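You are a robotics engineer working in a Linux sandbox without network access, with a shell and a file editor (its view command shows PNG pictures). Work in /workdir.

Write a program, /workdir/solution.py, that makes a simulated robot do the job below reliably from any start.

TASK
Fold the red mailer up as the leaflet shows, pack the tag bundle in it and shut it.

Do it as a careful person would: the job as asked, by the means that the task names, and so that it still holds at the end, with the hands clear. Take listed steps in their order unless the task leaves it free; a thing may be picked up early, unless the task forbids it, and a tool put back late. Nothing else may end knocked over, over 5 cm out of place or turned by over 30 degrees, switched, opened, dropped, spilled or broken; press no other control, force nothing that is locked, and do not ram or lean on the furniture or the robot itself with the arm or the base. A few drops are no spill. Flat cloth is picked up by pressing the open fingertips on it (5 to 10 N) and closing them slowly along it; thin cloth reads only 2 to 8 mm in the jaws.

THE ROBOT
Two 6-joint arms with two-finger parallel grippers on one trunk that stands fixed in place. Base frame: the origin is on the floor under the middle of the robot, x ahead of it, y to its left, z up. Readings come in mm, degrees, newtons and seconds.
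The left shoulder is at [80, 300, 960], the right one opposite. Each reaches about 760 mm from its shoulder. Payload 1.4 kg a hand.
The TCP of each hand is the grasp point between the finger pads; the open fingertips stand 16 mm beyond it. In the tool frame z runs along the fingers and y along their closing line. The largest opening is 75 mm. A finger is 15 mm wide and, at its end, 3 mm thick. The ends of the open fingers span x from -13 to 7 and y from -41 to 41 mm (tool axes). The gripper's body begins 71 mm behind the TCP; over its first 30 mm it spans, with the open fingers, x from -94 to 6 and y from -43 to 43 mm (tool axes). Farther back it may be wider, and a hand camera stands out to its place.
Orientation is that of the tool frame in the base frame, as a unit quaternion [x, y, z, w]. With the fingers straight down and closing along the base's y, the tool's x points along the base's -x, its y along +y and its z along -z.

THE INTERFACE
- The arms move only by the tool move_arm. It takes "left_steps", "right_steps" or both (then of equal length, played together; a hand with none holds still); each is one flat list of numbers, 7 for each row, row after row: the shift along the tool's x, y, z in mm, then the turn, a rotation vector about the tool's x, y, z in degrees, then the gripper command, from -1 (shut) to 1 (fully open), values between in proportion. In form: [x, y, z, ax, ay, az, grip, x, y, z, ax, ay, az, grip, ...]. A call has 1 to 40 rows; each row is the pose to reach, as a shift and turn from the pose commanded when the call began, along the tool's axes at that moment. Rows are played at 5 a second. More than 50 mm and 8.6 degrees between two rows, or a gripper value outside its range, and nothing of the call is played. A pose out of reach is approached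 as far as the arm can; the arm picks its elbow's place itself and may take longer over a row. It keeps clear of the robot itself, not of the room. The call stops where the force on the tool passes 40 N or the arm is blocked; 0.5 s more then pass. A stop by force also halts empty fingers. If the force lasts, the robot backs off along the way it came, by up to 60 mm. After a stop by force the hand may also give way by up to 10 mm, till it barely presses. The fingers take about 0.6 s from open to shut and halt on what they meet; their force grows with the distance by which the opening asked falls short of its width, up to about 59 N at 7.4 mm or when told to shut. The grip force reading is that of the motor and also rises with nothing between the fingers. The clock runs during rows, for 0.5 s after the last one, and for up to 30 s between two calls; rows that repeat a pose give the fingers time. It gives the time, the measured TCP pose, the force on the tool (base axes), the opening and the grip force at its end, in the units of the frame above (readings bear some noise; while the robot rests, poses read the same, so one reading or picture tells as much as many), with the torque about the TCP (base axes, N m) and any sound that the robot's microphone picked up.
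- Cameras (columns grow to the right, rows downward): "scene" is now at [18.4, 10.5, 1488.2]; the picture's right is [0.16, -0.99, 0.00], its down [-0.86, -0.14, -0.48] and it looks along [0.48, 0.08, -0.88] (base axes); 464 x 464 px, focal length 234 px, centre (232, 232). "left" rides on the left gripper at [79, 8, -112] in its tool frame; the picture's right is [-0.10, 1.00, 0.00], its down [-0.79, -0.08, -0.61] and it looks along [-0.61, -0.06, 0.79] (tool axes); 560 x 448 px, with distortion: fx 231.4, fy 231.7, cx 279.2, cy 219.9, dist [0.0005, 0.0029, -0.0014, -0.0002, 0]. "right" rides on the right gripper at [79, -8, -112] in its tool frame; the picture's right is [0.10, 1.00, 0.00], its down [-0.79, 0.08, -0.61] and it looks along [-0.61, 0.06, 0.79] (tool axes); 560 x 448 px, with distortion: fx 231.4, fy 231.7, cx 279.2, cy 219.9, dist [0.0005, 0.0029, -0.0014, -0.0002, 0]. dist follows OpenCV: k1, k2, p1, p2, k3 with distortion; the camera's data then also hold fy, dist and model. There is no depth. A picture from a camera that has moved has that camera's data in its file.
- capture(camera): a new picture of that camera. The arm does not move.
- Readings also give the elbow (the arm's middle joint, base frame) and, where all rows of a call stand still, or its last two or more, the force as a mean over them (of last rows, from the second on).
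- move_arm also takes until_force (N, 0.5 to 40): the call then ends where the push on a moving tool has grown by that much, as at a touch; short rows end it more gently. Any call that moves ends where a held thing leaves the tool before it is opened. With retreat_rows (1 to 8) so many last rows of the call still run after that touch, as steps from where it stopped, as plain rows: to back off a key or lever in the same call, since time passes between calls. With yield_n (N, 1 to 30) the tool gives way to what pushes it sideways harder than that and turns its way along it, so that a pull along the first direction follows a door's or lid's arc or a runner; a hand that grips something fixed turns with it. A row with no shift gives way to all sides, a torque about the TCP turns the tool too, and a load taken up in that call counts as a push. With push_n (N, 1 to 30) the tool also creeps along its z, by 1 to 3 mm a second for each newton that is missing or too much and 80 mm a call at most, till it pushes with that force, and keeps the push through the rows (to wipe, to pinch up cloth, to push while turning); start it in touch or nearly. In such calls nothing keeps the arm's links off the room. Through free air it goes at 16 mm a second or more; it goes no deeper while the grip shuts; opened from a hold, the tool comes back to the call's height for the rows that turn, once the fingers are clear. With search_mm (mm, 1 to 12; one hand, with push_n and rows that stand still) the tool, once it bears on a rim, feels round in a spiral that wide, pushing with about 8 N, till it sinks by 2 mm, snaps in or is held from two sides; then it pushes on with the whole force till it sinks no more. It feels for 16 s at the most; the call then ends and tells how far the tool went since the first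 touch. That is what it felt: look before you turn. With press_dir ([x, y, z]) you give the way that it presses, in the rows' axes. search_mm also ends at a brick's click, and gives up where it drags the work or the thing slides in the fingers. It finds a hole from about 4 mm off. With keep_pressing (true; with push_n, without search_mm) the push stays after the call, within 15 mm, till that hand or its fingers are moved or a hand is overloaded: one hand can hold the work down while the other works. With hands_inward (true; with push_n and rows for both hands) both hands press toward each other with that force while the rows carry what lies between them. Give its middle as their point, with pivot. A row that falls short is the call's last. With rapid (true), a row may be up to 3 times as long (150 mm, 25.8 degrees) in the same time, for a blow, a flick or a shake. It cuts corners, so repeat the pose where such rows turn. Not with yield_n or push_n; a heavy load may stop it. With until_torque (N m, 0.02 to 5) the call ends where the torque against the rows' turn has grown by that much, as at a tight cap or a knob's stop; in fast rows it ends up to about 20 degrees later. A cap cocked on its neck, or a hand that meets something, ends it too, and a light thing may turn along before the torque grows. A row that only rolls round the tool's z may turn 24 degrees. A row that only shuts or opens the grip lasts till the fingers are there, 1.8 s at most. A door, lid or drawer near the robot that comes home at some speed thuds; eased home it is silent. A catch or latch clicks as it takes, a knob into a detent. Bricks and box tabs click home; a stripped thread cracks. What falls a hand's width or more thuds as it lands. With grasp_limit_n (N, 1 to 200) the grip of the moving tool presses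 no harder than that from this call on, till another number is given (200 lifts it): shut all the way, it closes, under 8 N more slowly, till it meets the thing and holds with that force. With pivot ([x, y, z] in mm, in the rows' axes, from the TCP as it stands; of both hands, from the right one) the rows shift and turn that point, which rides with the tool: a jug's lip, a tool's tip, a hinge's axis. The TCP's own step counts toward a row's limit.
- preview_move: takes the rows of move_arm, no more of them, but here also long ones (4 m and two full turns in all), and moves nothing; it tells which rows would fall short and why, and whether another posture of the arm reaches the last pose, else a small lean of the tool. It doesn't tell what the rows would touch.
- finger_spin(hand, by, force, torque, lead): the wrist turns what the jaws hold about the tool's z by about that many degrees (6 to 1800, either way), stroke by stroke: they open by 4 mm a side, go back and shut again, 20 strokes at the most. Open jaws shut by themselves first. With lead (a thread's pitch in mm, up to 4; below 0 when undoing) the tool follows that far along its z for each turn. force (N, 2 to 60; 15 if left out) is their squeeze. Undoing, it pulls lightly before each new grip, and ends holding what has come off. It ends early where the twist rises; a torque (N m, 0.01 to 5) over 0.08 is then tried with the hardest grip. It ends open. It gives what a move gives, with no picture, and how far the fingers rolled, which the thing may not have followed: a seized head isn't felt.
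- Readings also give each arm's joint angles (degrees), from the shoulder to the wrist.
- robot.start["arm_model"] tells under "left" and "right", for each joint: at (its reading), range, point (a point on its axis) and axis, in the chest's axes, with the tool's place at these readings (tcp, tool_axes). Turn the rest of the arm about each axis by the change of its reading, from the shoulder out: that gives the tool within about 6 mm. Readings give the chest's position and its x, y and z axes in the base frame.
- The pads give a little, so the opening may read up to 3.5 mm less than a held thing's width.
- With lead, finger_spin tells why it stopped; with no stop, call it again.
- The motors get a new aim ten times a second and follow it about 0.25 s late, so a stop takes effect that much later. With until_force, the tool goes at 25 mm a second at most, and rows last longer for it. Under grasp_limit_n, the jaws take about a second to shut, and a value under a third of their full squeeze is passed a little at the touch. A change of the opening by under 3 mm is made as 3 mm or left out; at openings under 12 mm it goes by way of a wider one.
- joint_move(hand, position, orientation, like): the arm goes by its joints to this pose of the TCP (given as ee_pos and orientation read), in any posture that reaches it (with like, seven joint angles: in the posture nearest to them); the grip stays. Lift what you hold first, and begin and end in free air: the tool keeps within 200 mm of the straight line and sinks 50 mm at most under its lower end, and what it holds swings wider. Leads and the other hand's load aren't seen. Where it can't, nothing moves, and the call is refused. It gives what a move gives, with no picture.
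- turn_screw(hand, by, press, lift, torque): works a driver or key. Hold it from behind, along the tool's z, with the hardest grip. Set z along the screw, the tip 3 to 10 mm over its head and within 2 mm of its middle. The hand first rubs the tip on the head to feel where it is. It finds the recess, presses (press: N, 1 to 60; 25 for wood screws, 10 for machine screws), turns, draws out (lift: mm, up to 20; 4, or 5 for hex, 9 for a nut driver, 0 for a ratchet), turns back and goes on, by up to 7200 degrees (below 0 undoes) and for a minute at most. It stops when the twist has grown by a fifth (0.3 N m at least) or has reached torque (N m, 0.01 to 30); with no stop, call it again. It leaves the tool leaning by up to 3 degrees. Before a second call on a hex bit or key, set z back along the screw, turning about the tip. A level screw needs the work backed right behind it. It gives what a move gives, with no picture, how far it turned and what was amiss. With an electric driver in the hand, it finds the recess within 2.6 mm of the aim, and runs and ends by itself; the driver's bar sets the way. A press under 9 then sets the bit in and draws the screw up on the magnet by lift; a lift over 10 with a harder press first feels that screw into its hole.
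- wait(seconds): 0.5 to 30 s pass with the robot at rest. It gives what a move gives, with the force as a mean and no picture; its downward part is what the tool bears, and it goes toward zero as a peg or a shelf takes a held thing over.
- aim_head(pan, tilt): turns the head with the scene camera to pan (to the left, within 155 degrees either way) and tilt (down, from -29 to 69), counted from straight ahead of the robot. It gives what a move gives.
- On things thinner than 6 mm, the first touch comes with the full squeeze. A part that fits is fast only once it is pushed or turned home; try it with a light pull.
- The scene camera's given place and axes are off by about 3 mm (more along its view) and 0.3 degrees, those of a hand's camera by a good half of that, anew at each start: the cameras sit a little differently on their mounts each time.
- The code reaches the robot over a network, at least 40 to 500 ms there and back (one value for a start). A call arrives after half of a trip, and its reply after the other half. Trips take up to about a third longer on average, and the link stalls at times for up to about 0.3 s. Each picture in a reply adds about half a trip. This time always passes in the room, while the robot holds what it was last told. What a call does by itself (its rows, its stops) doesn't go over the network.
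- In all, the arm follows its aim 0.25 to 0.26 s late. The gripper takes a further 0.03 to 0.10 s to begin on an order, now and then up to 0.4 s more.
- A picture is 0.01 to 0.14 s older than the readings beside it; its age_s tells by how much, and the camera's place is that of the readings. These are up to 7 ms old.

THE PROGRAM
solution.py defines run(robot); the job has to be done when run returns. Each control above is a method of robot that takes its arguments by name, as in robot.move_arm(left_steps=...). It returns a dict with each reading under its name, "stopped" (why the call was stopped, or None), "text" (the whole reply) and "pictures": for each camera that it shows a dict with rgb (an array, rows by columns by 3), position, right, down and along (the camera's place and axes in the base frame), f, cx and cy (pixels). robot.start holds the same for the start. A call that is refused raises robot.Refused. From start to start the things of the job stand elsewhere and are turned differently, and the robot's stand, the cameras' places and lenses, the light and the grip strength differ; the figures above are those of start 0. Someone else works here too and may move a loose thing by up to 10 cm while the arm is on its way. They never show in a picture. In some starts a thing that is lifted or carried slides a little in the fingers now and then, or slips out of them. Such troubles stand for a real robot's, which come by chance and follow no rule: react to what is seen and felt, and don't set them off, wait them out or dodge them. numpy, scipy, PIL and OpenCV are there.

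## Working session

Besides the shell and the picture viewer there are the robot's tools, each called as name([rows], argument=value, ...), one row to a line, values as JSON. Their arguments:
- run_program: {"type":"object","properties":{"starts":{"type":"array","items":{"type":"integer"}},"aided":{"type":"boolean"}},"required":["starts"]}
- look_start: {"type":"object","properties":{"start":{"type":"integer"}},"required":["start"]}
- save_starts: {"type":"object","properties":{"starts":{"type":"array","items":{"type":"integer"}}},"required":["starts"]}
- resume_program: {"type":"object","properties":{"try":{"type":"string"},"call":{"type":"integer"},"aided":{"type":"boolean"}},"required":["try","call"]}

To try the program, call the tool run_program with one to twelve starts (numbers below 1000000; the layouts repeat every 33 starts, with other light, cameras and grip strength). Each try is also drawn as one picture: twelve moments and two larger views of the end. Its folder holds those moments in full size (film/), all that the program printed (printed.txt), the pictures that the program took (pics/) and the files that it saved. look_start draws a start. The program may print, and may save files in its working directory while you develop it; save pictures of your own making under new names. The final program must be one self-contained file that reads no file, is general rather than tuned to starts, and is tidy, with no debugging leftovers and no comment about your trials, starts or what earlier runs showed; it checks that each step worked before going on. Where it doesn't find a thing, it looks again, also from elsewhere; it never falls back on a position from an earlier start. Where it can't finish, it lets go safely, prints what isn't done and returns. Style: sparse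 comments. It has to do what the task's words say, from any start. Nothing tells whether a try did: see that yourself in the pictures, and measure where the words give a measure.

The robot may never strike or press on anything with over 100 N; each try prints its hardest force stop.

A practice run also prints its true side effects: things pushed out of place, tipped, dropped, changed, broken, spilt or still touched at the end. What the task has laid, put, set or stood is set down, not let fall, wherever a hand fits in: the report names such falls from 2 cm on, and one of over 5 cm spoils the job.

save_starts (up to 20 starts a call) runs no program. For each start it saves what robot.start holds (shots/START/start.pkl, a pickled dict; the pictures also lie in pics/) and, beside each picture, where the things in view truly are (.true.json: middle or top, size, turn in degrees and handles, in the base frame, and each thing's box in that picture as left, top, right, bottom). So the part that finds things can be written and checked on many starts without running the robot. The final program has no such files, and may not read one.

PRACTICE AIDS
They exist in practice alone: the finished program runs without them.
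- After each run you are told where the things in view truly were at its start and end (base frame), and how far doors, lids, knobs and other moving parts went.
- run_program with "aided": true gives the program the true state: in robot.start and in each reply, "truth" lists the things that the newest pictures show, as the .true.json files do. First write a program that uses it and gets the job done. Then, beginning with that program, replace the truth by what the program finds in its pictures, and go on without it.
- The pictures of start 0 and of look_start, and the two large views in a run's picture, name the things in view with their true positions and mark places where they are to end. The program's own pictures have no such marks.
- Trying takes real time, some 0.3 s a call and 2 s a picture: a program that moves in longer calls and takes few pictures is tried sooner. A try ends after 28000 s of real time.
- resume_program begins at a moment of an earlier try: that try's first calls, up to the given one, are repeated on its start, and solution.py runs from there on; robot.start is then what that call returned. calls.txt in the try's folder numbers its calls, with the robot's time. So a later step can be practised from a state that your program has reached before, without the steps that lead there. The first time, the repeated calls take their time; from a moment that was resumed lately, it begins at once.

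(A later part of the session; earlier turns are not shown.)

```bash
cd /workdir && cat dev/b_model.py dev/c_view.py
```

```text
# ---------------------------------------------------------------- the mailer
# Its frame: origin on the table under the middle of the bottom, u along the box, v toward the lid, z up.

CARD = 1.6
SIDE, TOP, INNER, END = 80.8, 127.8, 132.55, 178.0
WALL, RIM, LID, TUCK, TIP = 46.0, 92.7, 93.1, 182.7, 223.9
EAR, WING = 78.4, 72.4


def both_sides(half):
    return half + [(-u, v) for u, v in half[::-1] if u]


def build_panels():
    """name: (parent, point on the crease, its direction, outline when flat)."""
    notch = [(0, -82), (5.5, -83.4), (9.3, -87), (10.8, -RIM)]
    ear = [(EAR, 47.8), (116, 47.8), (120.1, 52), (120.1, 75.3), (95.2, 90.2), (EAR, 91.2)]
    wing = [(WING, 95), (81.4, 96.7), (92.4, 104.8), (102.8, 118.1), (111.2, 132.9), (111.2, 164.2), (WING, 177.8)]
    tuck = [(68.3, TUCK), (68.3, 203.4), (66, 213), (57.6, 221.2), (48.5, TIP)]
    panels = {
        'bottom': (None, None, None, both_sides([(SIDE, -WALL), (SIDE, WALL)])),
        'front': ('bottom', (0, -WALL), (-1, 0), both_sides(notch + [(EAR, -RIM), (EAR, -WALL)])),
        'back': ('bottom', (0, WALL), (1, 0), both_sides([(EAR, WALL), (EAR, LID)])),
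        'lid': ('back', (0, LID), (1, 0), both_sides([(WING, LID), (WING, TUCK)])),
        'tuck': ('lid', (0, TUCK), (1, 0), both_sides(tuck)),
    }
    for s in (-1, 1):
        for name, parent, u, outline in (
                ('outer', 'bottom', SIDE, [(SIDE, -46.4), (TOP, -46.4), (TOP, 46.4), (SIDE, 46.4)]),
                ('top', ('outer', s), TOP, [(TOP, -43.8), (INNER, -43.5), (INNER, 43.5), (TOP, 43.8)]),
                ('inner', ('top', s), INNER, [(INNER, -43.5), (END, -40.7), (END, 40.7), (INNER, 43.5)]),
                ('front ear', 'front', EAR, [(u, -v) for u, v in ear[::-1]]),
                ('back ear', 'back', EAR, ear),
                ('wing', 'lid', WING, wing)):
            panels[name, s] = (parent, (s * u, 0), (0, -s), [(s * u, v) for u, v in outline[::s]])
    return panels


PANELS = build_panels()
CREASES = [name for name in PANELS if name != 'bottom']


class Mailer:
    """Where the mailer stands and how far each crease is folded."""

    def __init__(self, place, angles=None):
        self.place = np.array(place, float)  # x, y, turn of u
        self.angles = {**dict.fromkeys(CREASES, 0.0), **(angles or {})}
        self.R = spin([0, 0, self.place[2]])
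        self.origin = vec(self.place[0], self.place[1], TABLE)
        self.poses = {'bottom': (self.R, self.origin)}

    def but(self, angles):
        return Mailer(self.place, {**self.angles, **angles})

    def at_place(self, place):
        return Mailer(place, self.angles)

    def pose(self, name):
        if name not in self.poses:
            parent, at, axis, _ = PANELS[name]
            R, t = self.pose(parent)
            Q, at = spin(vec(*axis, 0) * self.angles[name]), vec(*at, CARD / 2)
            self.poses[name] = R @ Q, t + R @ (at - Q @ at)
        return self.poses[name]

    def at(self, u, v, z=0.0, on='bottom'):
        R, t = self.pose(on)
        return t + R @ vec(u, v, z)

    def way(self, u, v, z=0.0, on='bottom'):
        return self.pose(on)[0] @ vec(u, v, z)

    def local(self, p, on='bottom'):
        R, t = self.pose(on)
        return (p - t) @ R

    def corners(self, name):
        R, t = self.pose(name)
        return OUTLINES[name] @ R.T + t


OUTLINES = {name: np.array([(u, v, CARD / 2) for u, v in panel[3]]) for name, panel in PANELS.items()}


def panel_grid(outline, step=11):
    low, high = outline.min(0), outline.max(0)
    inner = [(u, v, CARD / 2) for u in np.arange(low[0] + 2, high[0], step) for v in np.arange(low[1] + 2, high[1], step)
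             if cv2.pointPolygonTest(outline[:, :2].astype(np.float32), (u, v), False) > 0]
    rim = [a + (b - a) * t for a, b in zip(outline, np.roll(outline, -1, axis=0))
           for t in np.linspace(0, 1, int(np.linalg.norm(b - a) / step) + 1, endpoint=False)]
    return np.array(inner + rim)


GRIDS = {name: panel_grid(outline) for name, outline in OUTLINES.items()}


def card_points(box, skip=(), only=PANELS):
    return np.vstack([GRIDS[name] @ box.pose(name)[0].T + box.pose(name)[1] for name in only if name not in skip])


class Bundle:
    SIZE = vec(105, 55, 22)

    def __init__(self, place, match=1.0):
        self.place, self.match = np.array(place, float), match  # x, y, turn of its long side
        self.R, self.origin = spin([0, 0, self.place[2]]), vec(*self.place[:2], TABLE)

    def like(self, other):
        """The same, with its turn counted so that it is nearest to another's."""
        return Bundle((*self.place[:2], other.place[2] + (self.place[2] - other.place[2] + 90) % 180 - 90))

    def points(self):
        grid = np.mgrid[-0.5:0.5:9j, -0.5:0.5:5j, 0:1:3j].reshape(3, -1).T
        return grid * self.SIZE @ self.R.T + self.origin

    def gap(self, points):
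        """How far the nearest of some points is from it, seen from above."""
        beyond = np.abs((points - self.origin) @ self.R)[:, :2] - self.SIZE[:2] / 2
        return (np.linalg.norm(np.maximum(beyond, 0), axis=1) + np.minimum(beyond.max(1), 0)).min()


class Table:
    def __init__(self, front, right, left, leaflet):
        self.front, self.right, self.left, self.leaflet = front, right, left, leaflet

    def margin(self, p):
        return min(p[0] - self.front, p[1] - self.right, self.left - p[1])

    def leaflet_gap(self, points):
        height = points[:, 2] - TABLE
        return np.max([self.leaflet[0] + 0.35 * height - points[:, 0], self.leaflet[1] - points[:, 1], height - 320], axis=0).min()


# ---------------------------------------------------------------- pictures

class View:
    """A picture with the place of its camera."""

    def __init__(self, picture):
        self.rgb = picture['rgb'].astype(np.float32)
        u, _, vt = np.linalg.svd(np.column_stack([picture[k] for k in ('right', 'down', 'along')]))
        self.position, self.axes = np.array(picture['position'], float), u @ vt
        self.focal = vec(picture['f'], picture.get('fy', picture['f']))
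        self.centre = vec(picture['cx'], picture['cy'])
        self.dist = picture.get('dist', np.zeros(5))
        self.smooth = cv2.GaussianBlur(self.rgb, (0, 0), 0.5)
        self.red = reddish(self.smooth)
        self.hidden = np.zeros(self.red.shape, np.uint8)
        self.doubt = 1.0, 0.15  # of its place, in mm and degrees

    def nudged(self, by):
        view = copy.copy(self)
        view.position, view.axes = self.position + by[:3], spin(by[3:6]) @ self.axes
        return view

    def project(self, points):
        c = (points - self.position) @ self.axes
        z = np.where(c[..., 2] > 15, c[..., 2], np.nan)
        x, y = c[..., 0] / z, c[..., 1] / z
        k1, k2, p1, p2, k3 = self.dist
        r2 = np.minimum(x * x + y * y, 4)
        k = 1 + r2 * (k1 + r2 * (k2 + r2 * k3))
        xy = np.stack([x * k + 2 * p1 * x * y + p2 * (r2 + 2 * x * x), y * k + p1 * (r2 + 2 * y * y) + 2 * p2 * x * y], -1)
        return xy * self.focal + self.centre

    def shows(self, px, margin=4):
        h, w = self.red.shape
        px = np.nan_to_num(px)
        inside = (px[..., 0] > margin) & (px[..., 0] < w - margin) & (px[..., 1] > margin) & (px[..., 1] < h - margin)
        return inside & (self.hidden[px[..., 1].clip(0, h - 1).astype(int), px[..., 0].clip(0, w - 1).astype(int)] == 0)

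    def paint(self, pieces):
        """The pixels that convex pieces cover, each given by points."""
        mask = np.zeros(self.red.shape, np.uint8)
        for px in map(self.project, pieces):
            px = px[np.isfinite(px[:, 0])]
            if len(px) > 2:
                cv2.fillConvexPoly(mask, cv2.convexHull(np.round(px * 8).astype(np.int32)), 1, shift=3)
        return mask

    def from_above(self, image, xs, ys, z=TABLE):
        """An image laid out on a level plane: rows along x, columns along y."""
        x, y = np.meshgrid(xs, ys, indexing='ij')
        px = np.nan_to_num(self.project(np.stack([x, y, np.full(x.shape, z)], -1)), nan=-9).astype(np.float32)
        return cv2.remap(image.astype(np.float32), px[..., 0], px[..., 1], cv2.INTER_LINEAR)

    def votes(self, mask):
        return (2.0 * mask - 1) * (self.hidden == 0)


def reddish(rgb):
    return (rgb[..., 0] > 1.8 * rgb[..., 1] + 4) & (rgb[..., 2] > 0.6 * rgb[..., 1] - 6)


def flat_labels():
    """Which panel each spot of the flat blank belongs to, four spots a millimetre."""
    labels = np.full((1920, 1920), 255, np.uint8)
    for k, outline in enumerate(OUTLINES.values()):
        cv2.fillPoly(labels, [np.round((outline[:, 1::-1] + 240) * 4).astype(np.int32)], k)
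    return labels


def edge_points(step=3.5):
    """Points along each panel's outline: panel, point, outward normal."""
    rows = []
    for k, outline in enumerate(OUTLINES.values()):
        for a, b in zip(outline, np.roll(outline, -1, axis=0)):
            count = int(np.linalg.norm(b - a) / step)
            rows += [[k, *a + (b - a) * (i + 0.5) / count, *unit(cross(b - a, UP))] for i in range(count)]
    rows = np.array([row for row in rows if abs(row[1]) < END - 1 or abs(row[2]) > 12])
    return rows[:, 0].astype(int), rows[:, 1:4], rows[:, 4:]


def carries(crease, name):
    return name is not None and (name == crease or carries(crease, PANELS[name][0]))


LABELS = flat_labels()
EDGE_PANEL, EDGE_POINT, EDGE_NORMAL = edge_points()
CARRIES = np.array([[carries(crease, name) for crease in CREASES] for name in PANELS])


def covered(mailer, eye, points):
    """Whether the rays from an eye through the points meet card."""
    met = np.zeros(len(points), bool)
    for k, name in enumerate(PANELS):
        start = mailer.local(eye, name)
        ray = mailer.local(points, name) - start
        far = (CARD / 2 - start[2]) / np.where(ray[:, 2] == 0, 1e-9, ray[:, 2])
        spot = np.round((start[:2] + far[:, None] * ray[:, :2] + 240) * 4).clip(0, 1919).astype(int)
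        met |= (far > 0) & (LABELS[spot[:, 0], spot[:, 1]] == k)
    return met


def outline(view, mailer):
    """The mailer's outline as a camera would see it: panels, points, pixels and outward directions in the picture."""
    R, t = (np.array(x)[EDGE_PANEL] for x in zip(*map(mailer.pose, PANELS)))
    P, N, Z = np.einsum('nij,nj->ni', R, EDGE_POINT) + t, np.einsum('nij,nj->ni', R, EDGE_NORMAL), R[:, :, 2]
    along, ray = np.cross(Z, N), P - view.position
    out = np.cross(along, ray)
    out *= (np.sign((out * N).sum(1)) / np.linalg.norm(out, axis=1))[:, None]
    pixel = np.linalg.norm(ray, axis=1, keepdims=True) / view.focal[0]
    free = ~covered(mailer, view.position, P + 0.6 * out) & ~covered(mailer, view.position, P + 3 * pixel * out)
    P = P + out * CARD / 2 * np.abs((Z * out).sum(1, keepdims=True))
    px = view.project(P)
    n = (view.project(P + along) - px)[:, ::-1] * (1, -1)
    n *= (np.sign((n * (view.project(P + out) - px)).sum(1)) / np.linalg.norm(n, axis=1))[:, None]
    ok = free & np.isfinite(n[:, 0]) & view.shows(px - 3 * n) & view.shows(px + 3 * n)
    return EDGE_PANEL[ok], P[ok], px[ok], n[ok]


def edge_offsets(view, px, n, reach):
    """How far out from each pixel the nearest border of the red lies; NaN where there is none."""
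    line = (px[:, None] + np.arange(-reach - 4, reach + 4.1, 0.5)[:, None] * n[:, None]).astype(np.float32)
    rgb = cv2.remap(view.smooth, line[..., 0], line[..., 1], cv2.INTER_LINEAR)
    red, green = reddish(rgb), rgb[..., 1]
    step = green[:, 4:] - green[:, :-4]
    a, b, c = step[:, 5:-7], step[:, 6:-6], step[:, 7:-5]
    found = (b >= a) & (b > c) & (b > 9) & (red[:, :-16] | red[:, 4:-12]) & ~red[:, 16:] & view.shows(line[:, 12:-4])
    found &= b > 0.6 * maximum_filter1d(step, 13, axis=1)[:, 6:-6]
    offsets = np.arange(-reach, reach + 0.1, 0.5) + 0.25 * (a - c) / np.minimum(a - 2 * b + c, -1e-3)
    offsets = np.where(found, offsets, np.nan)
    return offsets[np.arange(len(px)), np.nan_to_num(np.abs(offsets), nan=999).argmin(1)]


def slopes(view, mailer, panel, P, n):
    """How outline pixels move with the mailer's place and creases, and with the camera's place and the red's spread."""
    g = np.column_stack([((view.project(P + 0.1 * e) - view.project(P)) * n).sum(1) * 10 for e in np.eye(3)])

    def turning(axis, at):
        return np.radians((g * np.cross(axis, P - at)).sum(1))
    creases = [turning(mailer.way(*axis, 0, parent), mailer.at(*at, CARD / 2, parent)) for parent, at, axis, _ in map(PANELS.get, CREASES)]
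    return (np.column_stack([g[:, :2], turning(UP, mailer.origin), np.array(creases).T * CARRIES[panel]]),
            np.column_stack([-g, *[-turning(e, view.position) for e in np.eye(3)], np.ones(len(P))]))


class Fit:
    """The mailer and the cameras, moved from a guess till the outlines match the pictures."""

    def __init__(self, views, guess, doubt, reaches=(24, 24, 16, 16, 10, 6, 4, 3, 2)):
        size = len(doubt)
        prior = np.diag(1 / np.concatenate([doubt] + [[*np.repeat(view.doubt, 3), 0.3] for view in views]) ** 2)
        x, self.guess, self.mailer, self.views = np.zeros(len(prior)), guess, guess, list(views)
        for reach in reaches:
            H, pull, misses = prior.copy(), -prior @ x, []
            for k, view in enumerate(self.views):
                panel, P, px, n = outline(view, self.mailer)
                if len(P) < 3:
                    continue
                span = max(min(reach, int(reach * 1.6 * view.focal[0] / np.linalg.norm(P.mean(0) - view.position))), 2)
                miss = edge_offsets(view, px, n, span) - x[size + 7 * k + 6]
                ok = np.isfinite(miss)
                J = np.zeros((ok.sum(), len(x)))
                J[:, :size], J[:, size + 7 * k:size + 7 * k + 7] = slopes(view, self.mailer, panel[ok], P[ok], n[ok])
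                scale = max(span / 4, 0.6)
                weight = 1 / (scale ** 2 + miss[ok] ** 2)
                H += J.T * weight @ J
                pull += J.T * weight @ miss[ok]
                misses += list(miss)
            x += np.linalg.solve(H, pull)
            self.mailer = Mailer(guess.place + x[:3], {name: guess.angles[name] + d for name, d in zip(CREASES, x[3:size])})
            self.views = [view.nudged(x[size + 7 * k:]) for k, view in enumerate(views)]
        self.spread = np.linalg.inv(H)
        self.matched = int((np.abs(misses) < 1.2).sum())
        self.share = self.matched / max(len(misses), 1)

    def merit(self):
        """The red area that the fitted mailer explains, less the other area that it claims, weighted by the outline's match."""
        pieces = [card_points(self.mailer, only=[name]) for name in PANELS]
        return (1 + self.share) * sum((view.paint(pieces) * view.votes(view.red)).sum() * np.sum((self.mailer.origin - view.position) ** 2)
                                      / view.focal.prod() for view in self.views)


def doubts(place=(8, 8, 5), loose=()):
    return np.r_[place, [15 if name in loose else 2 if loose else 0.1 for name in CREASES]]


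def best_match(image, stamp, turns):
    """Row, column and turn at which a stamp covers most of an image's votes, with that sum."""
    best = -np.inf, None
    for turn in turns:
        score = cv2.filter2D(image, -1, stamp(turn), borderType=cv2.BORDER_CONSTANT)
        best = max(best, (score.max(), (*np.unravel_index(score.argmax(), score.shape), turn)), key=lambda x: x[0])
    return best


def stamp_of(pieces, step, radius, rim=0):
    size = int(radius / step)
    stamp = np.zeros((2 * size + 1, 2 * size + 1), np.uint8)
    for piece in pieces:
        cv2.fillConvexPoly(stamp, cv2.convexHull(np.round((piece[:, 1::-1] / step + size) * 8).astype(np.int32)), 1, shift=3)
    around = cv2.dilate(stamp, np.ones((3, 3), np.uint8), iterations=int(rim / step)) - stamp
    return stamp.astype(np.float32) - around


def search_mailer(view, mailer, step=4):
    """The place anywhere on the table that suits a mailer, folded as this one, best."""
    xs, ys = np.arange(0, 1000, step), np.arange(-550, 750, step)

    def stamp(turn):
        turned = Mailer((*mailer.place[:2], turn), mailer.angles)
        rays = [turned.corners(name) - view.position for name in PANELS]
        return stamp_of([view.position + ray * (TABLE - view.position[2]) / ray[:, 2:] - turned.origin for ray in rays], step, 300)
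    i, j, turn = best_match(view.from_above(view.votes(view.red), xs, ys), stamp, range(-180, 180, 5))[1]
    return Mailer((xs[i], ys[j], turn), mailer.angles)


GREEN_PATCHES = [np.array([(a, b, 0) for a, b in corners], float) for corners in (
    ((8, -27), (39, -27), (52, -14), (52, 14), (39, 27), (8, 27)), ((-52, -27), (-27, -27), (-27, 27), (-52, 27)))]


def search_bundle(view, near=None, least=0.5):
    """The bundle by the two green patches on its top, anywhere or near a place; None if it doesn't show."""
    r, g, b = np.moveaxis(view.smooth, -1, 0)
    green = np.clip((g / (r + 2) - 0.94) * 6, 0, 1) * np.clip((g / (b + 2) - 1.03) * 10, 0, 1) * (view.hidden == 0)
    xs, ys = np.arange(150, 1000, 3), np.arange(-550, 650, 3)
    if near is not None:
        xs, ys = near[0] + np.arange(-190, 190, 3), near[1] + np.arange(-190, 190, 3)
    turns = range(-180, 180, 6)
    for step in (3, 1):
        top = view.from_above(green, xs, ys, TABLE + Bundle.SIZE[2])
        size = 2 * int(7 / step) + 1
        top = cv2.morphologyEx(top, cv2.MORPH_CLOSE, cv2.getStructuringElement(cv2.MORPH_ELLIPSE, (size, size)))
        score, (i, j, turn) = best_match(top, lambda t: stamp_of([p @ spin([0, 0, t]).T for p in GREEN_PATCHES], step, 72, 9), turns)
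        place = xs[i], ys[j], turn
        xs, ys = place[0] + np.arange(-90, 90), place[1] + np.arange(-90, 90)
        turns = [turn + flip + d for flip in (0, 180) for d in np.arange(-9, 10, 1.5)]
    return Bundle(place, score / 3600) if score > 3600 * least else None


def search_table(view, on):
    """The table's edges and the front right corner of the leaflet; on is a spot on the table."""
    xs, ys = np.arange(120, 1000, 2), np.arange(-600, 900, 2)
    r, g, b, red, hidden = (view.from_above(x, xs, ys) for x in (*np.moveaxis(view.smooth, -1, 0), view.red, view.hidden))
    known = cv2.erode(((red + hidden < 0.1) & (r > 0)).astype(np.uint8), np.ones((5, 5), np.uint8)) > 0
    light, tint = np.log(r + g + 10), (r - b) / (r + 5)
    near = np.outer(np.abs(xs - on[0] - 50) < 110, np.abs(ys - on[1]) < 220) & known
    light, tint = light - np.median(light[near]), tint - np.median(tint[near])
    wood = np.clip(1.5 - np.abs(light) / 0.16 - np.abs(tint) / 0.08, -1, 1) * known

    def ends(votes, middle):
        total = np.cumsum(votes)
        return total[:middle].argmin(), middle + total[middle:].argmax()
    right, left = ends(wood[np.abs(xs - on[0] - 40) < 80].sum(0), np.searchsorted(ys, on[1]))
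    front = ends(wood[:, right:left].sum(1), np.searchsorted(xs, on[0]))[0]
    steps = (np.clip(np.roll(light, -2, 0) - np.roll(light, 2, 0), -0.3, 0.3) * known)[:, right:left].sum(1)
    front += steps[max(front - 6, 0):front + 7].argmax() - min(front, 6)
    pale = ((tint < -0.15) & (light > -0.45) & known).astype(np.uint8)
    pale[:front + 125] = pale[front + 265:] = pale[:, :right + 8] = pale[:, left - 8:] = 0
    count, labels, stats, _ = cv2.connectedComponentsWithStats(cv2.dilate(pale, np.ones((5, 5), np.uint8)))
    i, j = np.nonzero(pale * np.isin(labels, 1 + np.flatnonzero(stats[1:, cv2.CC_STAT_AREA] > 1200)))
    leaflet = vec(xs[i.min()], ys[j.min()]) if len(i) else vec(xs[front] + 360, ys[right])
    return Table(xs[front], ys[right], ys[left], leaflet)
```

```bash
cd /workdir && cat dev/d_arm.py dev/e_room.py dev/f_hands.py
```

```text
# ---------------------------------------------------------------- moving

POINT = vec(0, 0, 16)  # the ends of the shut fingers, in the tool frame
SHUT, OPEN = 0.0, 75.0


class Trouble(Exception):
    pass


class Aim:
    """A wanted place p of a point of the tool, with its orientation, opening and the force it is to push with."""

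    def __init__(self, p, R, width=SHUT, push=(0, 0, 0), tip=POINT):
        self.p, self.R, self.width = np.array(p, float), R, width
        self.push, self.tip = np.array(push, float), np.array(tip, float)

    def but(self, **changes):
        return Aim(**{**vars(self), **changes})

    def shifted(self, by, **changes):
        return self.but(p=self.p + by, **changes)

    def about(self, tip):
        return self.but(p=self.p + self.R @ (tip - self.tip), tip=tip)

    def tcp(self):
        return self.p - self.R @ self.tip

    def toward(self, b, t):
        def mix(x, y):
            return x + (y - x) * t
        return Aim(mix(self.p, b.p), self.R @ spin(rotvec(self.R.T @ b.R) * t), mix(self.width, b.width),
                   mix(self.push, b.push), mix(self.tip, b.tip))


class Arm:
    def __init__(self, hand, reading):
        self.hand, self.cal, self.astray = hand, CAL_MEAN.copy(), False
        self.read(reading)
        self.sent = self.q.copy()
        self.aim = self.actual()

    def read(self, reading):
        R = Rotation.from_quat(reading[self.hand + '_orientation']).as_matrix()
        self.q = ik(self.hand, np.array(reading[self.hand + '_ee_pos'], float), R)[0]
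        self.width = reading[self.hand + '_gripper_width']
        self.force = np.array(reading[self.hand + '_contact_force'], float)

    def bent(self):
        return self.q + sag(self.hand, self.q) + FLEX * (self.q - self.sent)

    def actual(self, tip=POINT):
        return Aim(*true_pose(self.hand, self.cal, self.bent()), self.width, tip=0 * UP).about(tip)

    def joints(self, aim):
        """The angles to command for an aim, and their margin."""
        B, base = spin([self.cal[9], self.cal[10], 0]), shoulder(self.hand)
        q, margin = ik(self.hand, base + B.T @ (aim.tcp() - base - self.cal[6:9]), B.T @ aim.R)
        p, R, axes, points = fk(self.hand, q)
        give = (1 + FLEX) * np.degrees(levers(axes, points, p + R @ aim.tip) @ aim.push / STIFF)
        return q - self.cal[:6] - sag(self.hand, q) + give, margin

    def aim_at(self, q, width):
        return Aim(*true_pose(self.hand, self.cal, q + sag(self.hand, q)), width, tip=0 * UP).about(POINT)

    def pushing(self, tip=POINT):
        """The force that the tool pushes with, told from the joints' give."""
        p, R, axes, points = fk(self.hand, self.q)
        weight = 1 / vec(1.3, 1.5, 1.5, 0.1, 0.1, 0.1)
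        A = levers(axes, points, p + R @ tip) * weight[:, None]
        return np.linalg.lstsq(A, np.radians(self.sent - self.q) * STIFF * weight, rcond=None)[0]


class Motion:
    def __init__(self, robot):
        self.robot = robot
        self.arms = {h: Arm(h, robot.start) for h in HANDS}
        self.heard = ''

    def row_count(self, hand, a, b, speed):
        (p0, R0), (p1, R1) = (fk(hand, self.arms[hand].joints(x)[0])[:2] for x in (a, b))
        far = max(np.linalg.norm(p1 - p0), np.linalg.norm(b.p - a.p))
        return int(max(far / (speed / 5), np.linalg.norm(rotvec(R0.T @ R1)) / min(7, speed / 10), abs(b.width - a.width) / 25) + 0.99) or 1

    def swing(self, hand, aim, start=None, pace=1.0):
        """Rows on which the joints turn evenly."""
        arm = self.arms[hand]
        start = start or arm.aim
        q0, q1 = arm.joints(start)[0], arm.joints(aim)[0]
        poses = [fk(hand, q0 + (q1 - q0) * t)[:2] for t in np.linspace(0, 1, 9)]
        steps = [max(np.linalg.norm(b[0] - a[0]) / 42, np.linalg.norm(rotvec(a[1].T @ b[1])) / 7.5)
                 for a, b in zip(poses, poses[1:])]
        n = int(max(8 * max(steps) / pace, abs(aim.width - start.width) / 25)) + 1
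        return [arm.aim_at(q0 + (q1 - q0) * t, start.width + (aim.width - start.width) * t)
                for t in np.arange(1, n) / n] + [aim]

    def play(self, rows, **options):
        """Plays the rows of one hand or both."""
        for hand, aims in rows.items():
            if min(self.arms[hand].joints(aim)[1] for aim in aims) < 0:
                raise Trouble(f"the {hand} arm doesn't reach")
        count = max(map(len, rows.values()))
        for first in range(0, count, 40):
            steps, ends = {}, {}
            for hand, aims in rows.items():
                arm = self.arms[hand]
                p0, R0 = fk(hand, arm.sent)[:2]
                steps[hand + '_steps'] = numbers = []
                for i in range(first, min(first + 40, count)):
                    aim = aims[min(i, len(aims) - 1)]
                    q = arm.joints(aim)[0]
                    p, R = fk(hand, q)[:2]
                    numbers += map(float, [*(R0.T @ (p - p0)), *rotvec(R0.T @ R), np.clip(aim.width / 37.5 - 1, -1, 1)])
                    ends[hand] = q, aim
            try:
                self.take(self.robot.move_arm(**steps, **options), ends)
            except self.robot.Refused as refusal:
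                raise Trouble(str(refusal))

    def take(self, reply, ends):
        self.heard += reply['text']
        short = reply['stopped'] or ('out of reach' in reply['text'] and 'out of reach')
        for hand, arm in self.arms.items():
            arm.read(reply)
            if hand in ends:
                arm.sent, arm.aim = ends[hand]
                if short:
                    arm.sent, arm.astray = arm.q.copy(), True
                    arm.aim = arm.actual()
        if short:
            raise Trouble(f'the arm stopped: {short}')

    def settle(self, hand):
        """Makes the command agree with the arm again after a move that fell short."""
        arm = self.arms[hand]
        p, R = fk(hand, arm.q)[:2]
        with suppress(self.robot.Refused):
            self.take(self.robot.joint_move(hand=hand, position=p.tolist(), orientation=Rotation.from_matrix(R).as_quat().tolist()),
                      {hand: (arm.q.copy(), arm.actual())})
        arm.astray = False

    def go(self, hand, *aims, speed=120, **options):
        self.together({hand: aims}, speed, **options)

    def together(self, ways, speed, **options):
        """Moves the hands, in step, along straight lines through their aims."""
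        rows = {hand: [self.arms[hand].aim] for hand in ways}
        for goals in zip(*ways.values()):
            legs = [(hand, rows[hand][-1].about(b.tip), b) for hand, b in zip(ways, goals)]
            count = max(self.row_count(*leg, speed) for leg in legs)
            for hand, a, b in legs:
                rows[hand] += [a.toward(b, (i + 1) / count) for i in range(count)]
        self.play({hand: aims[1:] for hand, aims in rows.items()}, **options)

    def pause(self, seconds):
        self.take(self.robot.wait(seconds=seconds), {})


# ---------------------------------------------------------------- room for the hands

def block(*corners):
    hull = ConvexHull(np.array(corners, float))
    return np.unique(hull.equations.round(5), axis=0), hull.points


def slab(*levels):
    """A convex piece from its cuts across the tool: (z, x from, x to, y from, y to) each."""
    return block(*[(x, y, z) for z, x0, x1, y0, y1 in levels for x in (x0, x1) for y in (y0, y1)])


FINGER = [slab((16, -5, 7, 0, 2.8), (-13, -33, 7, 0, 9)), slab((-13, -33, 7, 0, 9), (-52, -72, 7, 0, 25), (-68, -80, 7, 0, 25))]
PALM = [slab((-64, -94, 7, -43, 43), (-101, -94, 7, -43, 43)), slab((-101, -78, -10, -34, 34), (-170, -78, -10, -34, 34)),
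        slab((-100, -10, 100, -20, 20), (-138, -10, 100, -20, 20))]
# balls round the links: link, place, radius
BALLS = np.array([(0, 0, 0, -150, 43), (0, 12, 0, -80, 36), (0, 16, 0, -17, 36), (1, -5, 0, -60, 49), (1, -67, 0, 0, 36),
                  (1, 0, 0, -6, 36), (2, -44, 0, -150, 33), (2, -55, 22, -72, 41), (2, -55, -22, -72, 41),
                  (2, -20, 0, -35, 30), (2, 88, 0, -120, 14)], float)


def skin(pieces, step=14):
    """Points along the edges of convex pieces."""
    points = [a + (b - a) * t for _, corners in pieces for i, a in enumerate(corners) for j, b in enumerate(corners[:i])
              if i ^ j in (1, 2) or i - j == 4 for t in np.linspace(0, 1, int(np.linalg.norm(b - a) / step) + 2)]
    return np.unique(np.round(points, 2), axis=0)


FINGER_SKIN, PALM_SKIN = skin(FINGER), skin(PALM, 20)


def hand_points(aim):
    finger = FINGER_SKIN + (0, aim.width / 2, 0)
    return np.vstack([finger, finger * (1, -1, 1), PALM_SKIN]) @ aim.R.T + aim.tcp()


def hand_gap(aim, points):
    """How far each point is from the hand."""
    local = (points - aim.tcp()) @ aim.R
    beside = np.column_stack([local[:, 0], np.abs(local[:, 1]) - aim.width / 2, local[:, 2]])
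    return np.min([(p @ planes[:, :3].T + planes[:, 3]).max(1)
                   for p, pieces in ((beside, FINGER), (local, PALM)) for planes, _ in pieces], axis=0)


def arm_balls(hand, q):
    p, R, axes, points = fk(hand, q)
    links = [(frame(points[k] - points[k - 1], cross(axes[1], points[k] - points[k - 1])), points[k]) for k in (3, 4)]
    links.append((R, p))
    return np.array([links[int(b[0])][0] @ b[1:4] + links[int(b[0])][1] for b in BALLS])


def arms_gap(left, right):
    """The room between the two arms' links, from their balls."""
    gap = np.linalg.norm(left[:, None] - right, axis=2) - BALLS[:, 4:] - BALLS[:, 4]
    gap[7:, 7:] = np.inf
    return gap.min()


def body_gap(points, radius=0):
    """How far points stay from the slab that carries the arms."""
    ahead, above = points[:, 0] - 170, np.abs(points[:, 2] - 830) - 40
    return (np.hypot(np.maximum(ahead, 0), np.maximum(above, 0)) + np.minimum(np.maximum(ahead, above), 0) - radius).min()


def arm_pieces(hand, q, aim):
    """The arm and its hand as convex pieces, a little too large, for masking them in pictures."""
    ball = np.array([unit(v) for v in np.mgrid[-1:2, -1:2, -1:2].reshape(3, -1).T if v.any()])
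    points = fk(hand, q)[3]
    links = [np.vstack([a + (b - a) * t + ball * 52 for t in (0, 0.5, 1)]) for a, b in zip(points[1:4], points[2:5])]
    fingers = [(skin([piece]) + (0, aim.width / 2, 0)) * (1, side, 1) for piece in FINGER for side in (1, -1)]
    return links, [piece @ aim.R.T + aim.tcp() for piece in fingers + [skin([piece]) for piece in PALM]]


# ---------------------------------------------------------------- hands at the table

PARK = vec(-45, 0, 100, 70, 90, 0)


def pointing(azimuth, tilt):
    return vec(cos(azimuth) * sin(tilt), sin(azimuth) * sin(tilt), -cos(tilt))


def lowest_tip(R):
    """The point of the shut fingers that meets the table first."""
    return vec(1 - np.clip(30 * R[2, 0], -6, 6), -np.clip(15 * R[2, 1], -2.7, 2.7), 16)


def facing(hand, p, z, x, most=106):
    """An orientation with z as given and x as near to the wanted way as the wrist can roll."""
    R = frame(z, x)
    for _ in range(4):
        roll = ik(hand, p - R @ POINT, R)[0][5]
        R = R @ spin([0, 0, SIGN[hand] * (roll - np.clip(roll, -most, most))])
    return R


class Hands(Motion):
    def __init__(self, robot):
        super().__init__(robot)
        self.box = self.bundle = self.table = None

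    def shape(self, hand, aim):
        q, margin = self.arms[hand].joints(aim)
        return aim, hand_points(aim), arm_balls(hand, q), (q, margin)

    def room(self, hand, aims, other=None, card=None, floor=None, alone=True):
        """The least room, in mm, that a hand has at these aims; a joint's margin counts 1 mm a degree."""
        beside, its_points, its_balls, _ = self.shape(OTHER[hand], other or self.arms[OTHER[hand]].aim)
        gaps = []
        for aim, points, balls, (q, margin) in (self.shape(hand, aim) for aim in aims):
            commanded = hand_points(Aim(*fk(hand, q)[:2], aim.width, tip=0 * UP))
            gaps.append([margin, arms_gap(balls, its_balls), hand_gap(aim, its_points).min(), hand_gap(beside, points).min(),
                         min(body_gap(points), body_gap(commanded)) + 6, body_gap(balls[:6], BALLS[:6, 4]),
                         points[-len(PALM_SKIN):, 2].min() - TABLE if floor is None else points[:, 2].min() - TABLE - floor,
                         99 if card is None else hand_gap(aim, card).min(),
                         self.table.leaflet_gap(points)])
        self.gaps = np.min(gaps, axis=0)
        return self.gaps.min() if alone else self.gaps[1:4].min()

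    def things(self):
        points = card_points(self.box)
        return points if self.bundle is None else np.vstack([points, self.bundle.points()])

    def travel(self, hand, goal):
        """Takes a free hand to a goal on a way that keeps clear of everything."""
        arm, things = self.arms[hand], self.things()
        start = arm.aim.but(push=0 * UP)
        middle = (arm.joints(start)[0] + arm.joints(goal)[0]) / 2
        park = arm.aim_at(PARK, goal.width)
        ways = [[]] + [[arm.aim_at(middle - (0, up, 0, 0, 0, 0), goal.width)] for up in (8, 16, 26)]
        for up in (50, 110):
            a, b = start.shifted(UP * up), goal.shifted(UP * up)
            ways += [[a], [b], [a, b]]
        a, b = (x.shifted(-50 * x.R[:, 2] + 20 * UP) for x in (start, goal))
        ways += [[a], [b], [a, b], [park], [a, park, b]]
        needed = min(self.room(hand, [start, goal], card=things, floor=0) - 3, 15)
        best = -np.inf, None
        for way in ways:
            stops = [start] + way + [goal]
            rows = sum((self.swing(hand, b, a) for a, b in zip(stops, stops[1:])), [])
            best = max(best, (self.room(hand, rows, card=things, floor=0), rows), key=lambda x: x[0])
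            if best[0] >= needed:
                break
        if best[0] < min(needed, 2):
            raise Trouble(f'no free way for the {hand} hand')
        self.play({hand: best[1]})

    def parked(self, hand):
        return np.abs(self.arms[hand].sent - PARK).max() < 10

    def park(self, *hands):
        for hand in hands or HANDS:
            if not self.parked(hand):
                self.travel(hand, self.arms[hand].aim_at(PARK, SHUT))

    def let_go(self, hand, back=60):
        aim = self.arms[hand].aim.but(push=0 * UP)
        self.go(hand, aim, aim.shifted(UP * 4), aim.shifted(-aim.R[:, 2] * back), speed=90)

    def free_hands(self):
        """Lets go of whatever the hands hold or press on, and takes them out of the way."""
        order = sorted(HANDS, key=lambda hand: np.linalg.norm(self.arms[hand].aim.push))
        for hand in order:
            arm = self.arms[hand]
            with suppress(Trouble):
                if arm.astray:
                    self.settle(hand)
                if not self.parked(hand):
                    loose = arm.actual().but(width=min(arm.width + 16, OPEN))
                    ways = [loose.shifted(way * far) for far in (70, 40) for way in (-loose.R[:, 2], UP, unit(UP - loose.R[:, 2]))]
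                    self.go(hand, loose, loose, choose(ways, lambda aim: self.room(hand, [aim]), 5, -np.inf), speed=60, grasp_limit_n=200)
        for hand in order * 2:
            with suppress(Trouble):
                self.park(hand)


def choose(options, room, enough=10, least=0):
    """The first option with enough room, else the one with the most."""
    best = -np.inf, None
    for option in options:
        best = max(best, (room(option), option), key=lambda x: x[0])
        if best[0] >= enough:
            break
    if best[0] < least:
        raise Trouble('no room for the hands')
    return best[1]
```

```bash
cd /workdir && ls runs | tail -20 && ls runs/090_start3 && grep -n -i heard runs/090_start3/* runs/091_start3/* 2>/dev/null | head; cat runs/090_start3/out.txt | tail -30; cat runs/091_start3/out.txt | tail -40
```

```text
081_start0
081_start1
081_start12
081_start2
081_start20
082_start12
083_start2
084_start2
085_start2
086_start13
086_start18
086_start2
086_start22
086_start3
086_start5
087_start2
088_start18
089_start2
090_start3
091_start3
calls.txt
film
film.png
out.txt
pics
printed.txt
see207.pk
see211.pk
see218.pk
see268.pk
see273.pk
solution.py
state5.pk
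runs/090_start3/solution.py:604:        self.heard = ''
runs/090_start3/solution.py:647:        self.heard += reply['text']
runs/090_start3/solution.py:1687:            if 'click' not in self.heard and 'front' in self.loose:
runs/090_start3/solution.py:1701:        self.heard = ''
runs/090_start3/solution.py:1703:        if 'click' not in self.heard:
runs/090_start3/solution.py:1706:        if 'click' not in self.heard:
runs/091_start3/out.txt:8:   ! 229 ['heard: click']
runs/091_start3/solution.py:604:        self.heard = ''
runs/091_start3/solution.py:647:        self.heard += reply['text']
runs/091_start3/solution.py:1687:            if 'click' not in self.heard and 'front' in self.loose:
        [414.  72. -90.] front=88 back=86 lid=-19 Lfe=96 Lbe=93 Ro=89 Rt=100 Ri=48 Rfe=89 Rbe=89
232    lock_side l at[-75.8  -2.1  37.2] err[ 0.5 -1.9  2.9] push[  2.3  -0.9 -13.1] F[-0.2 -0.6 -8.2] w18.9
233    lock_side r at[73. -5. 24.] err[-2.2  1.   1.5] push[ 1.   0.1 -2.3] F[ 0.4 -0.2 -3.1] w12.3
        [414.  73. -90.] front=88 back=86 lid=-19 Lfe=96 Lbe=94 Ro=90 Rt=67 Ri=113 Rfe=90 Rbe=90
236    lock_side l at[-75.8  -1.9  37.2] err[ 0.5 -1.7  2.9] push[  2.4  -0.5 -13.2] F[-0.4 -1.3 -8.1] w18.9
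237    lock_side r at[75.7 -3.4 22. ] err[ 0.5  2.6 11.5] push[  1.1   3.3 -14.5] F[  3.2   2.2 -15.2] w13.8
        [414.  73. -90.] front=88 back=86 lid=-19 Lfe=96 Lbe=94 Ro=90 Rt=87 Ri=93 Rfe=90 Rbe=90
240    press_walls r at[75.9 -3.1 21.4] err[ 0.7  2.9 10.9] push[  1.2   3.  -13.8] F[  1.3   2.5 -12.4] w14.1
        [414.  73. -90.] front=90 back=87 lid=-19 Lfe=96 Lbe=93 Ro=90 Rt=88 Ri=93 Rfe=90 Rbe=90
243    press_walls r at[75.7 -3.  21.3] err[ 0.5  3.  10.8] push[  1.2   2.8 -13.7] F[  0.7   2.5 -11.8] w14.1
        [414.  73. -90.] front=92 back=88 lid=-19 Lfe=95 Lbe=91 Ro=90 Rt=88 Ri=93 Rfe=90 Rbe=90
246    press_walls r at[75.7 -2.9 21.2] err[ 0.5  3.1 10.7] push[  1.1   2.7 -13.5] F[  0.4   3.1 -11.4] w14.1
        [414.  73. -90.] front=92 back=88 lid=-19 Lfe=95 Lbe=90 Ro=90 Rt=88 Ri=93 Rfe=90 Rbe=90
249    press_walls r at[75.7 -2.9 21.2] err[ 0.5  3.1 10.7] push[  1.1   2.7 -13.5] F[  0.6   2.1 -13.4] w14.1
        [414.  73. -90.] front=92 back=89 lid=-19 Lfe=95 Lbe=90 Ro=90 Rt=88 Ri=93 Rfe=90 Rbe=90
252    press_walls l at[-75.7  -2.2  37.8] err[ 0.5 -2.   3.5] push[  2.5   0.2 -13.1] F[-0.2 -0.4 -9. ] w19.2
253    press_walls r at[75.6 -2.8 20.7] err[ 0.4  3.2 10.2] push[  1.1   2.6 -12.8] F[ -0.    3.3 -12. ] w14.1
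        [414.  73. -90.] front=86 back=83 lid=-19 Lfe=97 Lbe=93 Ro=90 Rt=88 Ri=92 Rfe=90 Rbe=90
256    press_walls r at[75.4 -2.7 19.9] err[0.2 3.3 9.4] push[  1.    2.2 -11.9] F[ -0.    3.3 -11.1] w14.1
        [414.  73. -90.] front=92 back=88 lid=-19 Lfe=96 Lbe=92 Ro=90 Rt=90 Ri=91 Rfe=90 Rbe=90
259    press_walls r at[75.4 -2.6 19.8] err[0.2 3.4 9.3] push[  1.    2.1 -11.6] F[  0.7   2.4 -10.7] w14.1
        [414.  73. -90.] front=92 back=88 lid=-19 Lfe=96 Lbe=92 Ro=90 Rt=90 Ri=91 Rfe=90 Rbe=90
262    press_walls r at[75.4 -2.6 19.8] err[0.2 3.4 9.3] push[  1.    2.1 -11.6] F[  1.7   2.6 -10.8] w14.1
        [414.  73. -90.] front=92 back=88 lid=-19 Lfe=96 Lbe=92 Ro=90 Rt=90 Ri=91 Rfe=90 Rbe=90
 268 steady slr [411.  73. -90.] e[ 0.7 -0.4  0.1] 0.92/456 front=92 back=88 lid=-19 Lfe=100 Lbe=103/92 Ro=91 Rt=90 Ri=90 Rfe=90 Rbe=90
 273 steady slr [410.  73. -90.] e[-0.1 -0.4  0.1] 0.90/390 front=92 back=88 lid=-18? Lfe=97 Lbe=101/92 Ro=91 Rt=87/94 Ri=90 Rfe=90 Rbe=90
Trouble: a side wall's tab didn't click
    274 side:1707 < attempt:1861 [ 23.   67.6  60.2  45.8  71.2 180.9  68.9  13.1 217. ]

== end call 274 t=527 cpu=3
== 5 right side wall call 204 t=434 cpu=1
 207 steady sl [411.  73. -90.] e[1.  0.1 0.1] 0.90/418 front=54 back=53 lid=-17 Lfe=101/92 Lbe=91 Ro=-1 Rt=-1 Ri=4 Rfe=91 Rbe=90
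 211 steady sl [411.  74. -90.] e[0.2 0.6 0.1] 0.94/397 front=93 back=88 lid=-19 Lfe=100/95 Lbe=91 Ro=-0 Rt=-1? Ri=2? Rfe=100/91 Rbe=92
 218 lift_side slr [411.  72. -90.] e[ 1.  -1.1 -0.1] 0.96/544 front=93 back=88 lid=-19 Lfe=100/94 Lbe=99/92 Ro=-1 Rt=23 Ri=6 Rfe=107/91 Rbe=100/90
slid False {'Rt': 85.8, 'Ri': 94.7, 'Ro': 90.5, 'Rfe': 90.0, 'Rbe': 90.0, 'Lfe': 97.9, 'Lbe': 95.3, 'Lo': 1.0, 'front': 87.7, 'back': 84.6, 'Lw': 0.0, 'Rw': -0.4, 'lid': -18.9}
228  l at[-74.5  -2.5  37.5] err[ 1.6 -2.2  3.3] push[  0.2  -2.  -12.3] F[ 0.2 -1.9 -8.7] w19.8
228  r at[75.5 -3.5 22.9] err[ 0.3  2.5 12.4] push[  1.4   3.7 -15.9] F[ -2.4   5.7 -15.2] w13.8
   ! 229 ['heard: click']
17 True {'Rt': 88.2, 'Ri': 92.3, 'Ro': 90.5, 'Rfe': 90.0, 'Rbe': 90.0, 'Lfe': 97.3, 'Lbe': 94.8, 'Lo': 1.0, 'front': 90.2, 'back': 86.4, 'Lw': 0.0, 'Rw': -0.4, 'lid': -19.0}
232  l at[-74.   -2.4  37.1] err[ 2.1 -2.1  2.8] push[ -1.3   0.  -18.8] F[ -0.1  -0.6 -13.9] w15.6
232  r at[75.5 -3.2 22.4] err[ 0.3  2.8 11.9] push[  1.1   3.4 -14.9] F[ -1.1   3.5 -13.2] w13.8
firm True {'Rt': 87.7, 'Ri': 92.9, 'Ro': 90.5, 'Rfe': 89.9, 'Rbe': 90.0, 'Lfe': 97.5, 'Lbe': 94.9, 'Lo': 1.0, 'front': 90.2, 'back': 86.5, 'Lw': 0.0, 'Rw': -0.4, 'lid': -19.0}
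236  l at[-73.9  -2.3  36.9] err[ 2.3 -2.   2.7] push[ -1.7   0.1 -18.6] F[  0.9   0.5 -14.2] w15.6
236  r at[75.7 -3.1 22.4] err[ 0.5  2.9 11.9] push[  1.1   3.4 -14.8] F[  3.    2.3 -14.9] w13.2
down True {'Rt': 87.9, 'Ri': 92.7, 'Ro': 90.5, 'Rfe': 89.9, 'Rbe': 90.0, 'Lfe': 97.5, 'Lbe': 95.0, 'Lo': 1.0, 'front': 90.3, 'back': 86.5, 'Lw': 0.0, 'Rw': -0.4, 'lid': -19.0}
240  l at[-73.9  -2.   36.9] err[ 2.2 -1.7  2.6] push[ -1.7   0.1 -18.4] F[ -1.3   1.4 -13.7] w15.6
240  r at[76.7 -3.2 21.8] err[ 1.5  2.8 23.3] push[  2.9   8.7 -29.7] F[  0.5   6.9 -26.5] w13.2
light True {'Rt': 87.1, 'Ri': 93.5, 'Ro': 90.5, 'Rfe': 89.9, 'Rbe': 90.0, 'Lfe': 97.9, 'Lbe': 95.4, 'Lo': 1.0, 'front': 90.3, 'back': 86.6, 'Lw': 0.0, 'Rw': -0.4, 'lid': -19.0}
244  l at[-73.8  -2.3  36.9] err[ 2.4 -2.   2.7] push[ -1.9   0.1 -18.5] F[  0.9  -0.8 -14.2] w15.6
244  r at[74.1 -2.1 23.2] err[-1.1  3.9  2.7] push[ 0.  -1.2 -2.4] F[-0.9  1.8 -1.5] w12.9
eased True {'Rt': 86.1, 'Ri': 94.5, 'Ro': 90.5, 'Rfe': 89.9, 'Rbe': 90.0, 'Lfe': 92.0, 'Lbe': 90.4, 'Lo': 1.0, 'front': 90.3, 'back': 86.6, 'Lw': 0.0, 'Rw': -0.4, 'lid': -19.0}
248  l at[-76.8  -1.   36.5] err[-0.6 -0.6 -0.8] push[ 0.5  0.3 -0.3] F[-0.3  0.8  0.1] w13.5
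248  r at[73.4 -1.9 23.4] err[-1.8  4.1  2.9] push[ 0.4 -0.5 -2.5] F[-2.3  2.  -3.1] w12.9
off True {'Rt': 84.6, 'Ri': 95.9, 'Ro': 90.5, 'Rfe': 90.0, 'Rbe': 90.0, 'Lfe': 92.0, 'Lbe': 90.4, 'Lo': 1.0, 'Lw': 0.0, 'front': 89.6, 'back': 86.0, 'Rw': -0.4, 'lid': -18.9}
252  l at[-75.6  -1.5  47. ] err[ 0.5 -1.2  0.8] push[-0.3 -0.1 -0.9] F[ 0.8 -1.7  3.8] w29.7
252  r at[71.2 -1.9 24.8] err[-4.   4.1  4.3] push[ 0.7  0.5 -4.2] F[-3.6  2.4 -3.6] w12.3
again12 True {'Rt': 84.2, 'Ri': 96.4, 'Ro': 90.5, 'Rfe': 90.0, 'Rbe': 90.0, 'Lbe': 94.8, 'Lfe': 92.0, 'Lo': 1.0, 'back': 89.6, 'front': 89.6, 'Lw': 0.0, 'Rw': -0.4, 'lid': -18.9}
256  l at[-75.    0.9  37.5] err[ 1.2 -2.8  3.2] push[  1.3   0.5 -14.8] F[  0.1   1.9 -13.6] w17.4
256  r at[70.7 -1.5 25. ] err[-4.5  4.5  4.5] push[ 0.8  0.7 -4.1] F[-4.4  1.7 -3.4] w12.3
again17 True {'Rt': 84.3, 'Ri': 96.3, 'Ro': 90.5, 'Rfe': 89.9, 'Rbe': 89.9, 'Lbe': 94.6, 'Lfe': 91.9, 'Lo': 1.0, 'back': 90.8, 'front': 90.1, 'Lw': 0.0, 'Rw': -0.4, 'lid': -18.9}
260  l at[-75.6   1.   36.6] err[ 0.6 -2.7  2.4] push[  1.8   1.4 -19.9] F[  0.4   0.6 -14.6] w14.1
260  r at[70.3 -1.3 25. ] err[-4.9  4.7  4.5] push[ 1.   0.6 -4.3] F[-3.5  3.2 -3.6] w12.0
again25 True {'Rt': 84.2, 'Ri': 96.3, 'Ro': 90.5, 'Rfe': 89.9, 'Rbe': 89.9, 'Lbe': 94.7, 'Lfe': 92.1, 'Lo': 1.0, 'back': 91.1, 'front': 90.6, 'Lw': 0.0, 'Rw': -0.4, 'lid': -18.9}
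264  l at[-74.6   1.2  37.7] err[ 1.5 -2.4  3.5] push[  0.5  -0.  -28. ] F[ -0.3  -0.  -20.5] w13.5
264  r at[70.1 -1.2 25. ] err[-5.1  4.8  4.5] push[ 1.2  0.6 -4.4] F[-1.5  2.5 -3.7] w12.0

== end call 264 t=511 cpu=2
```

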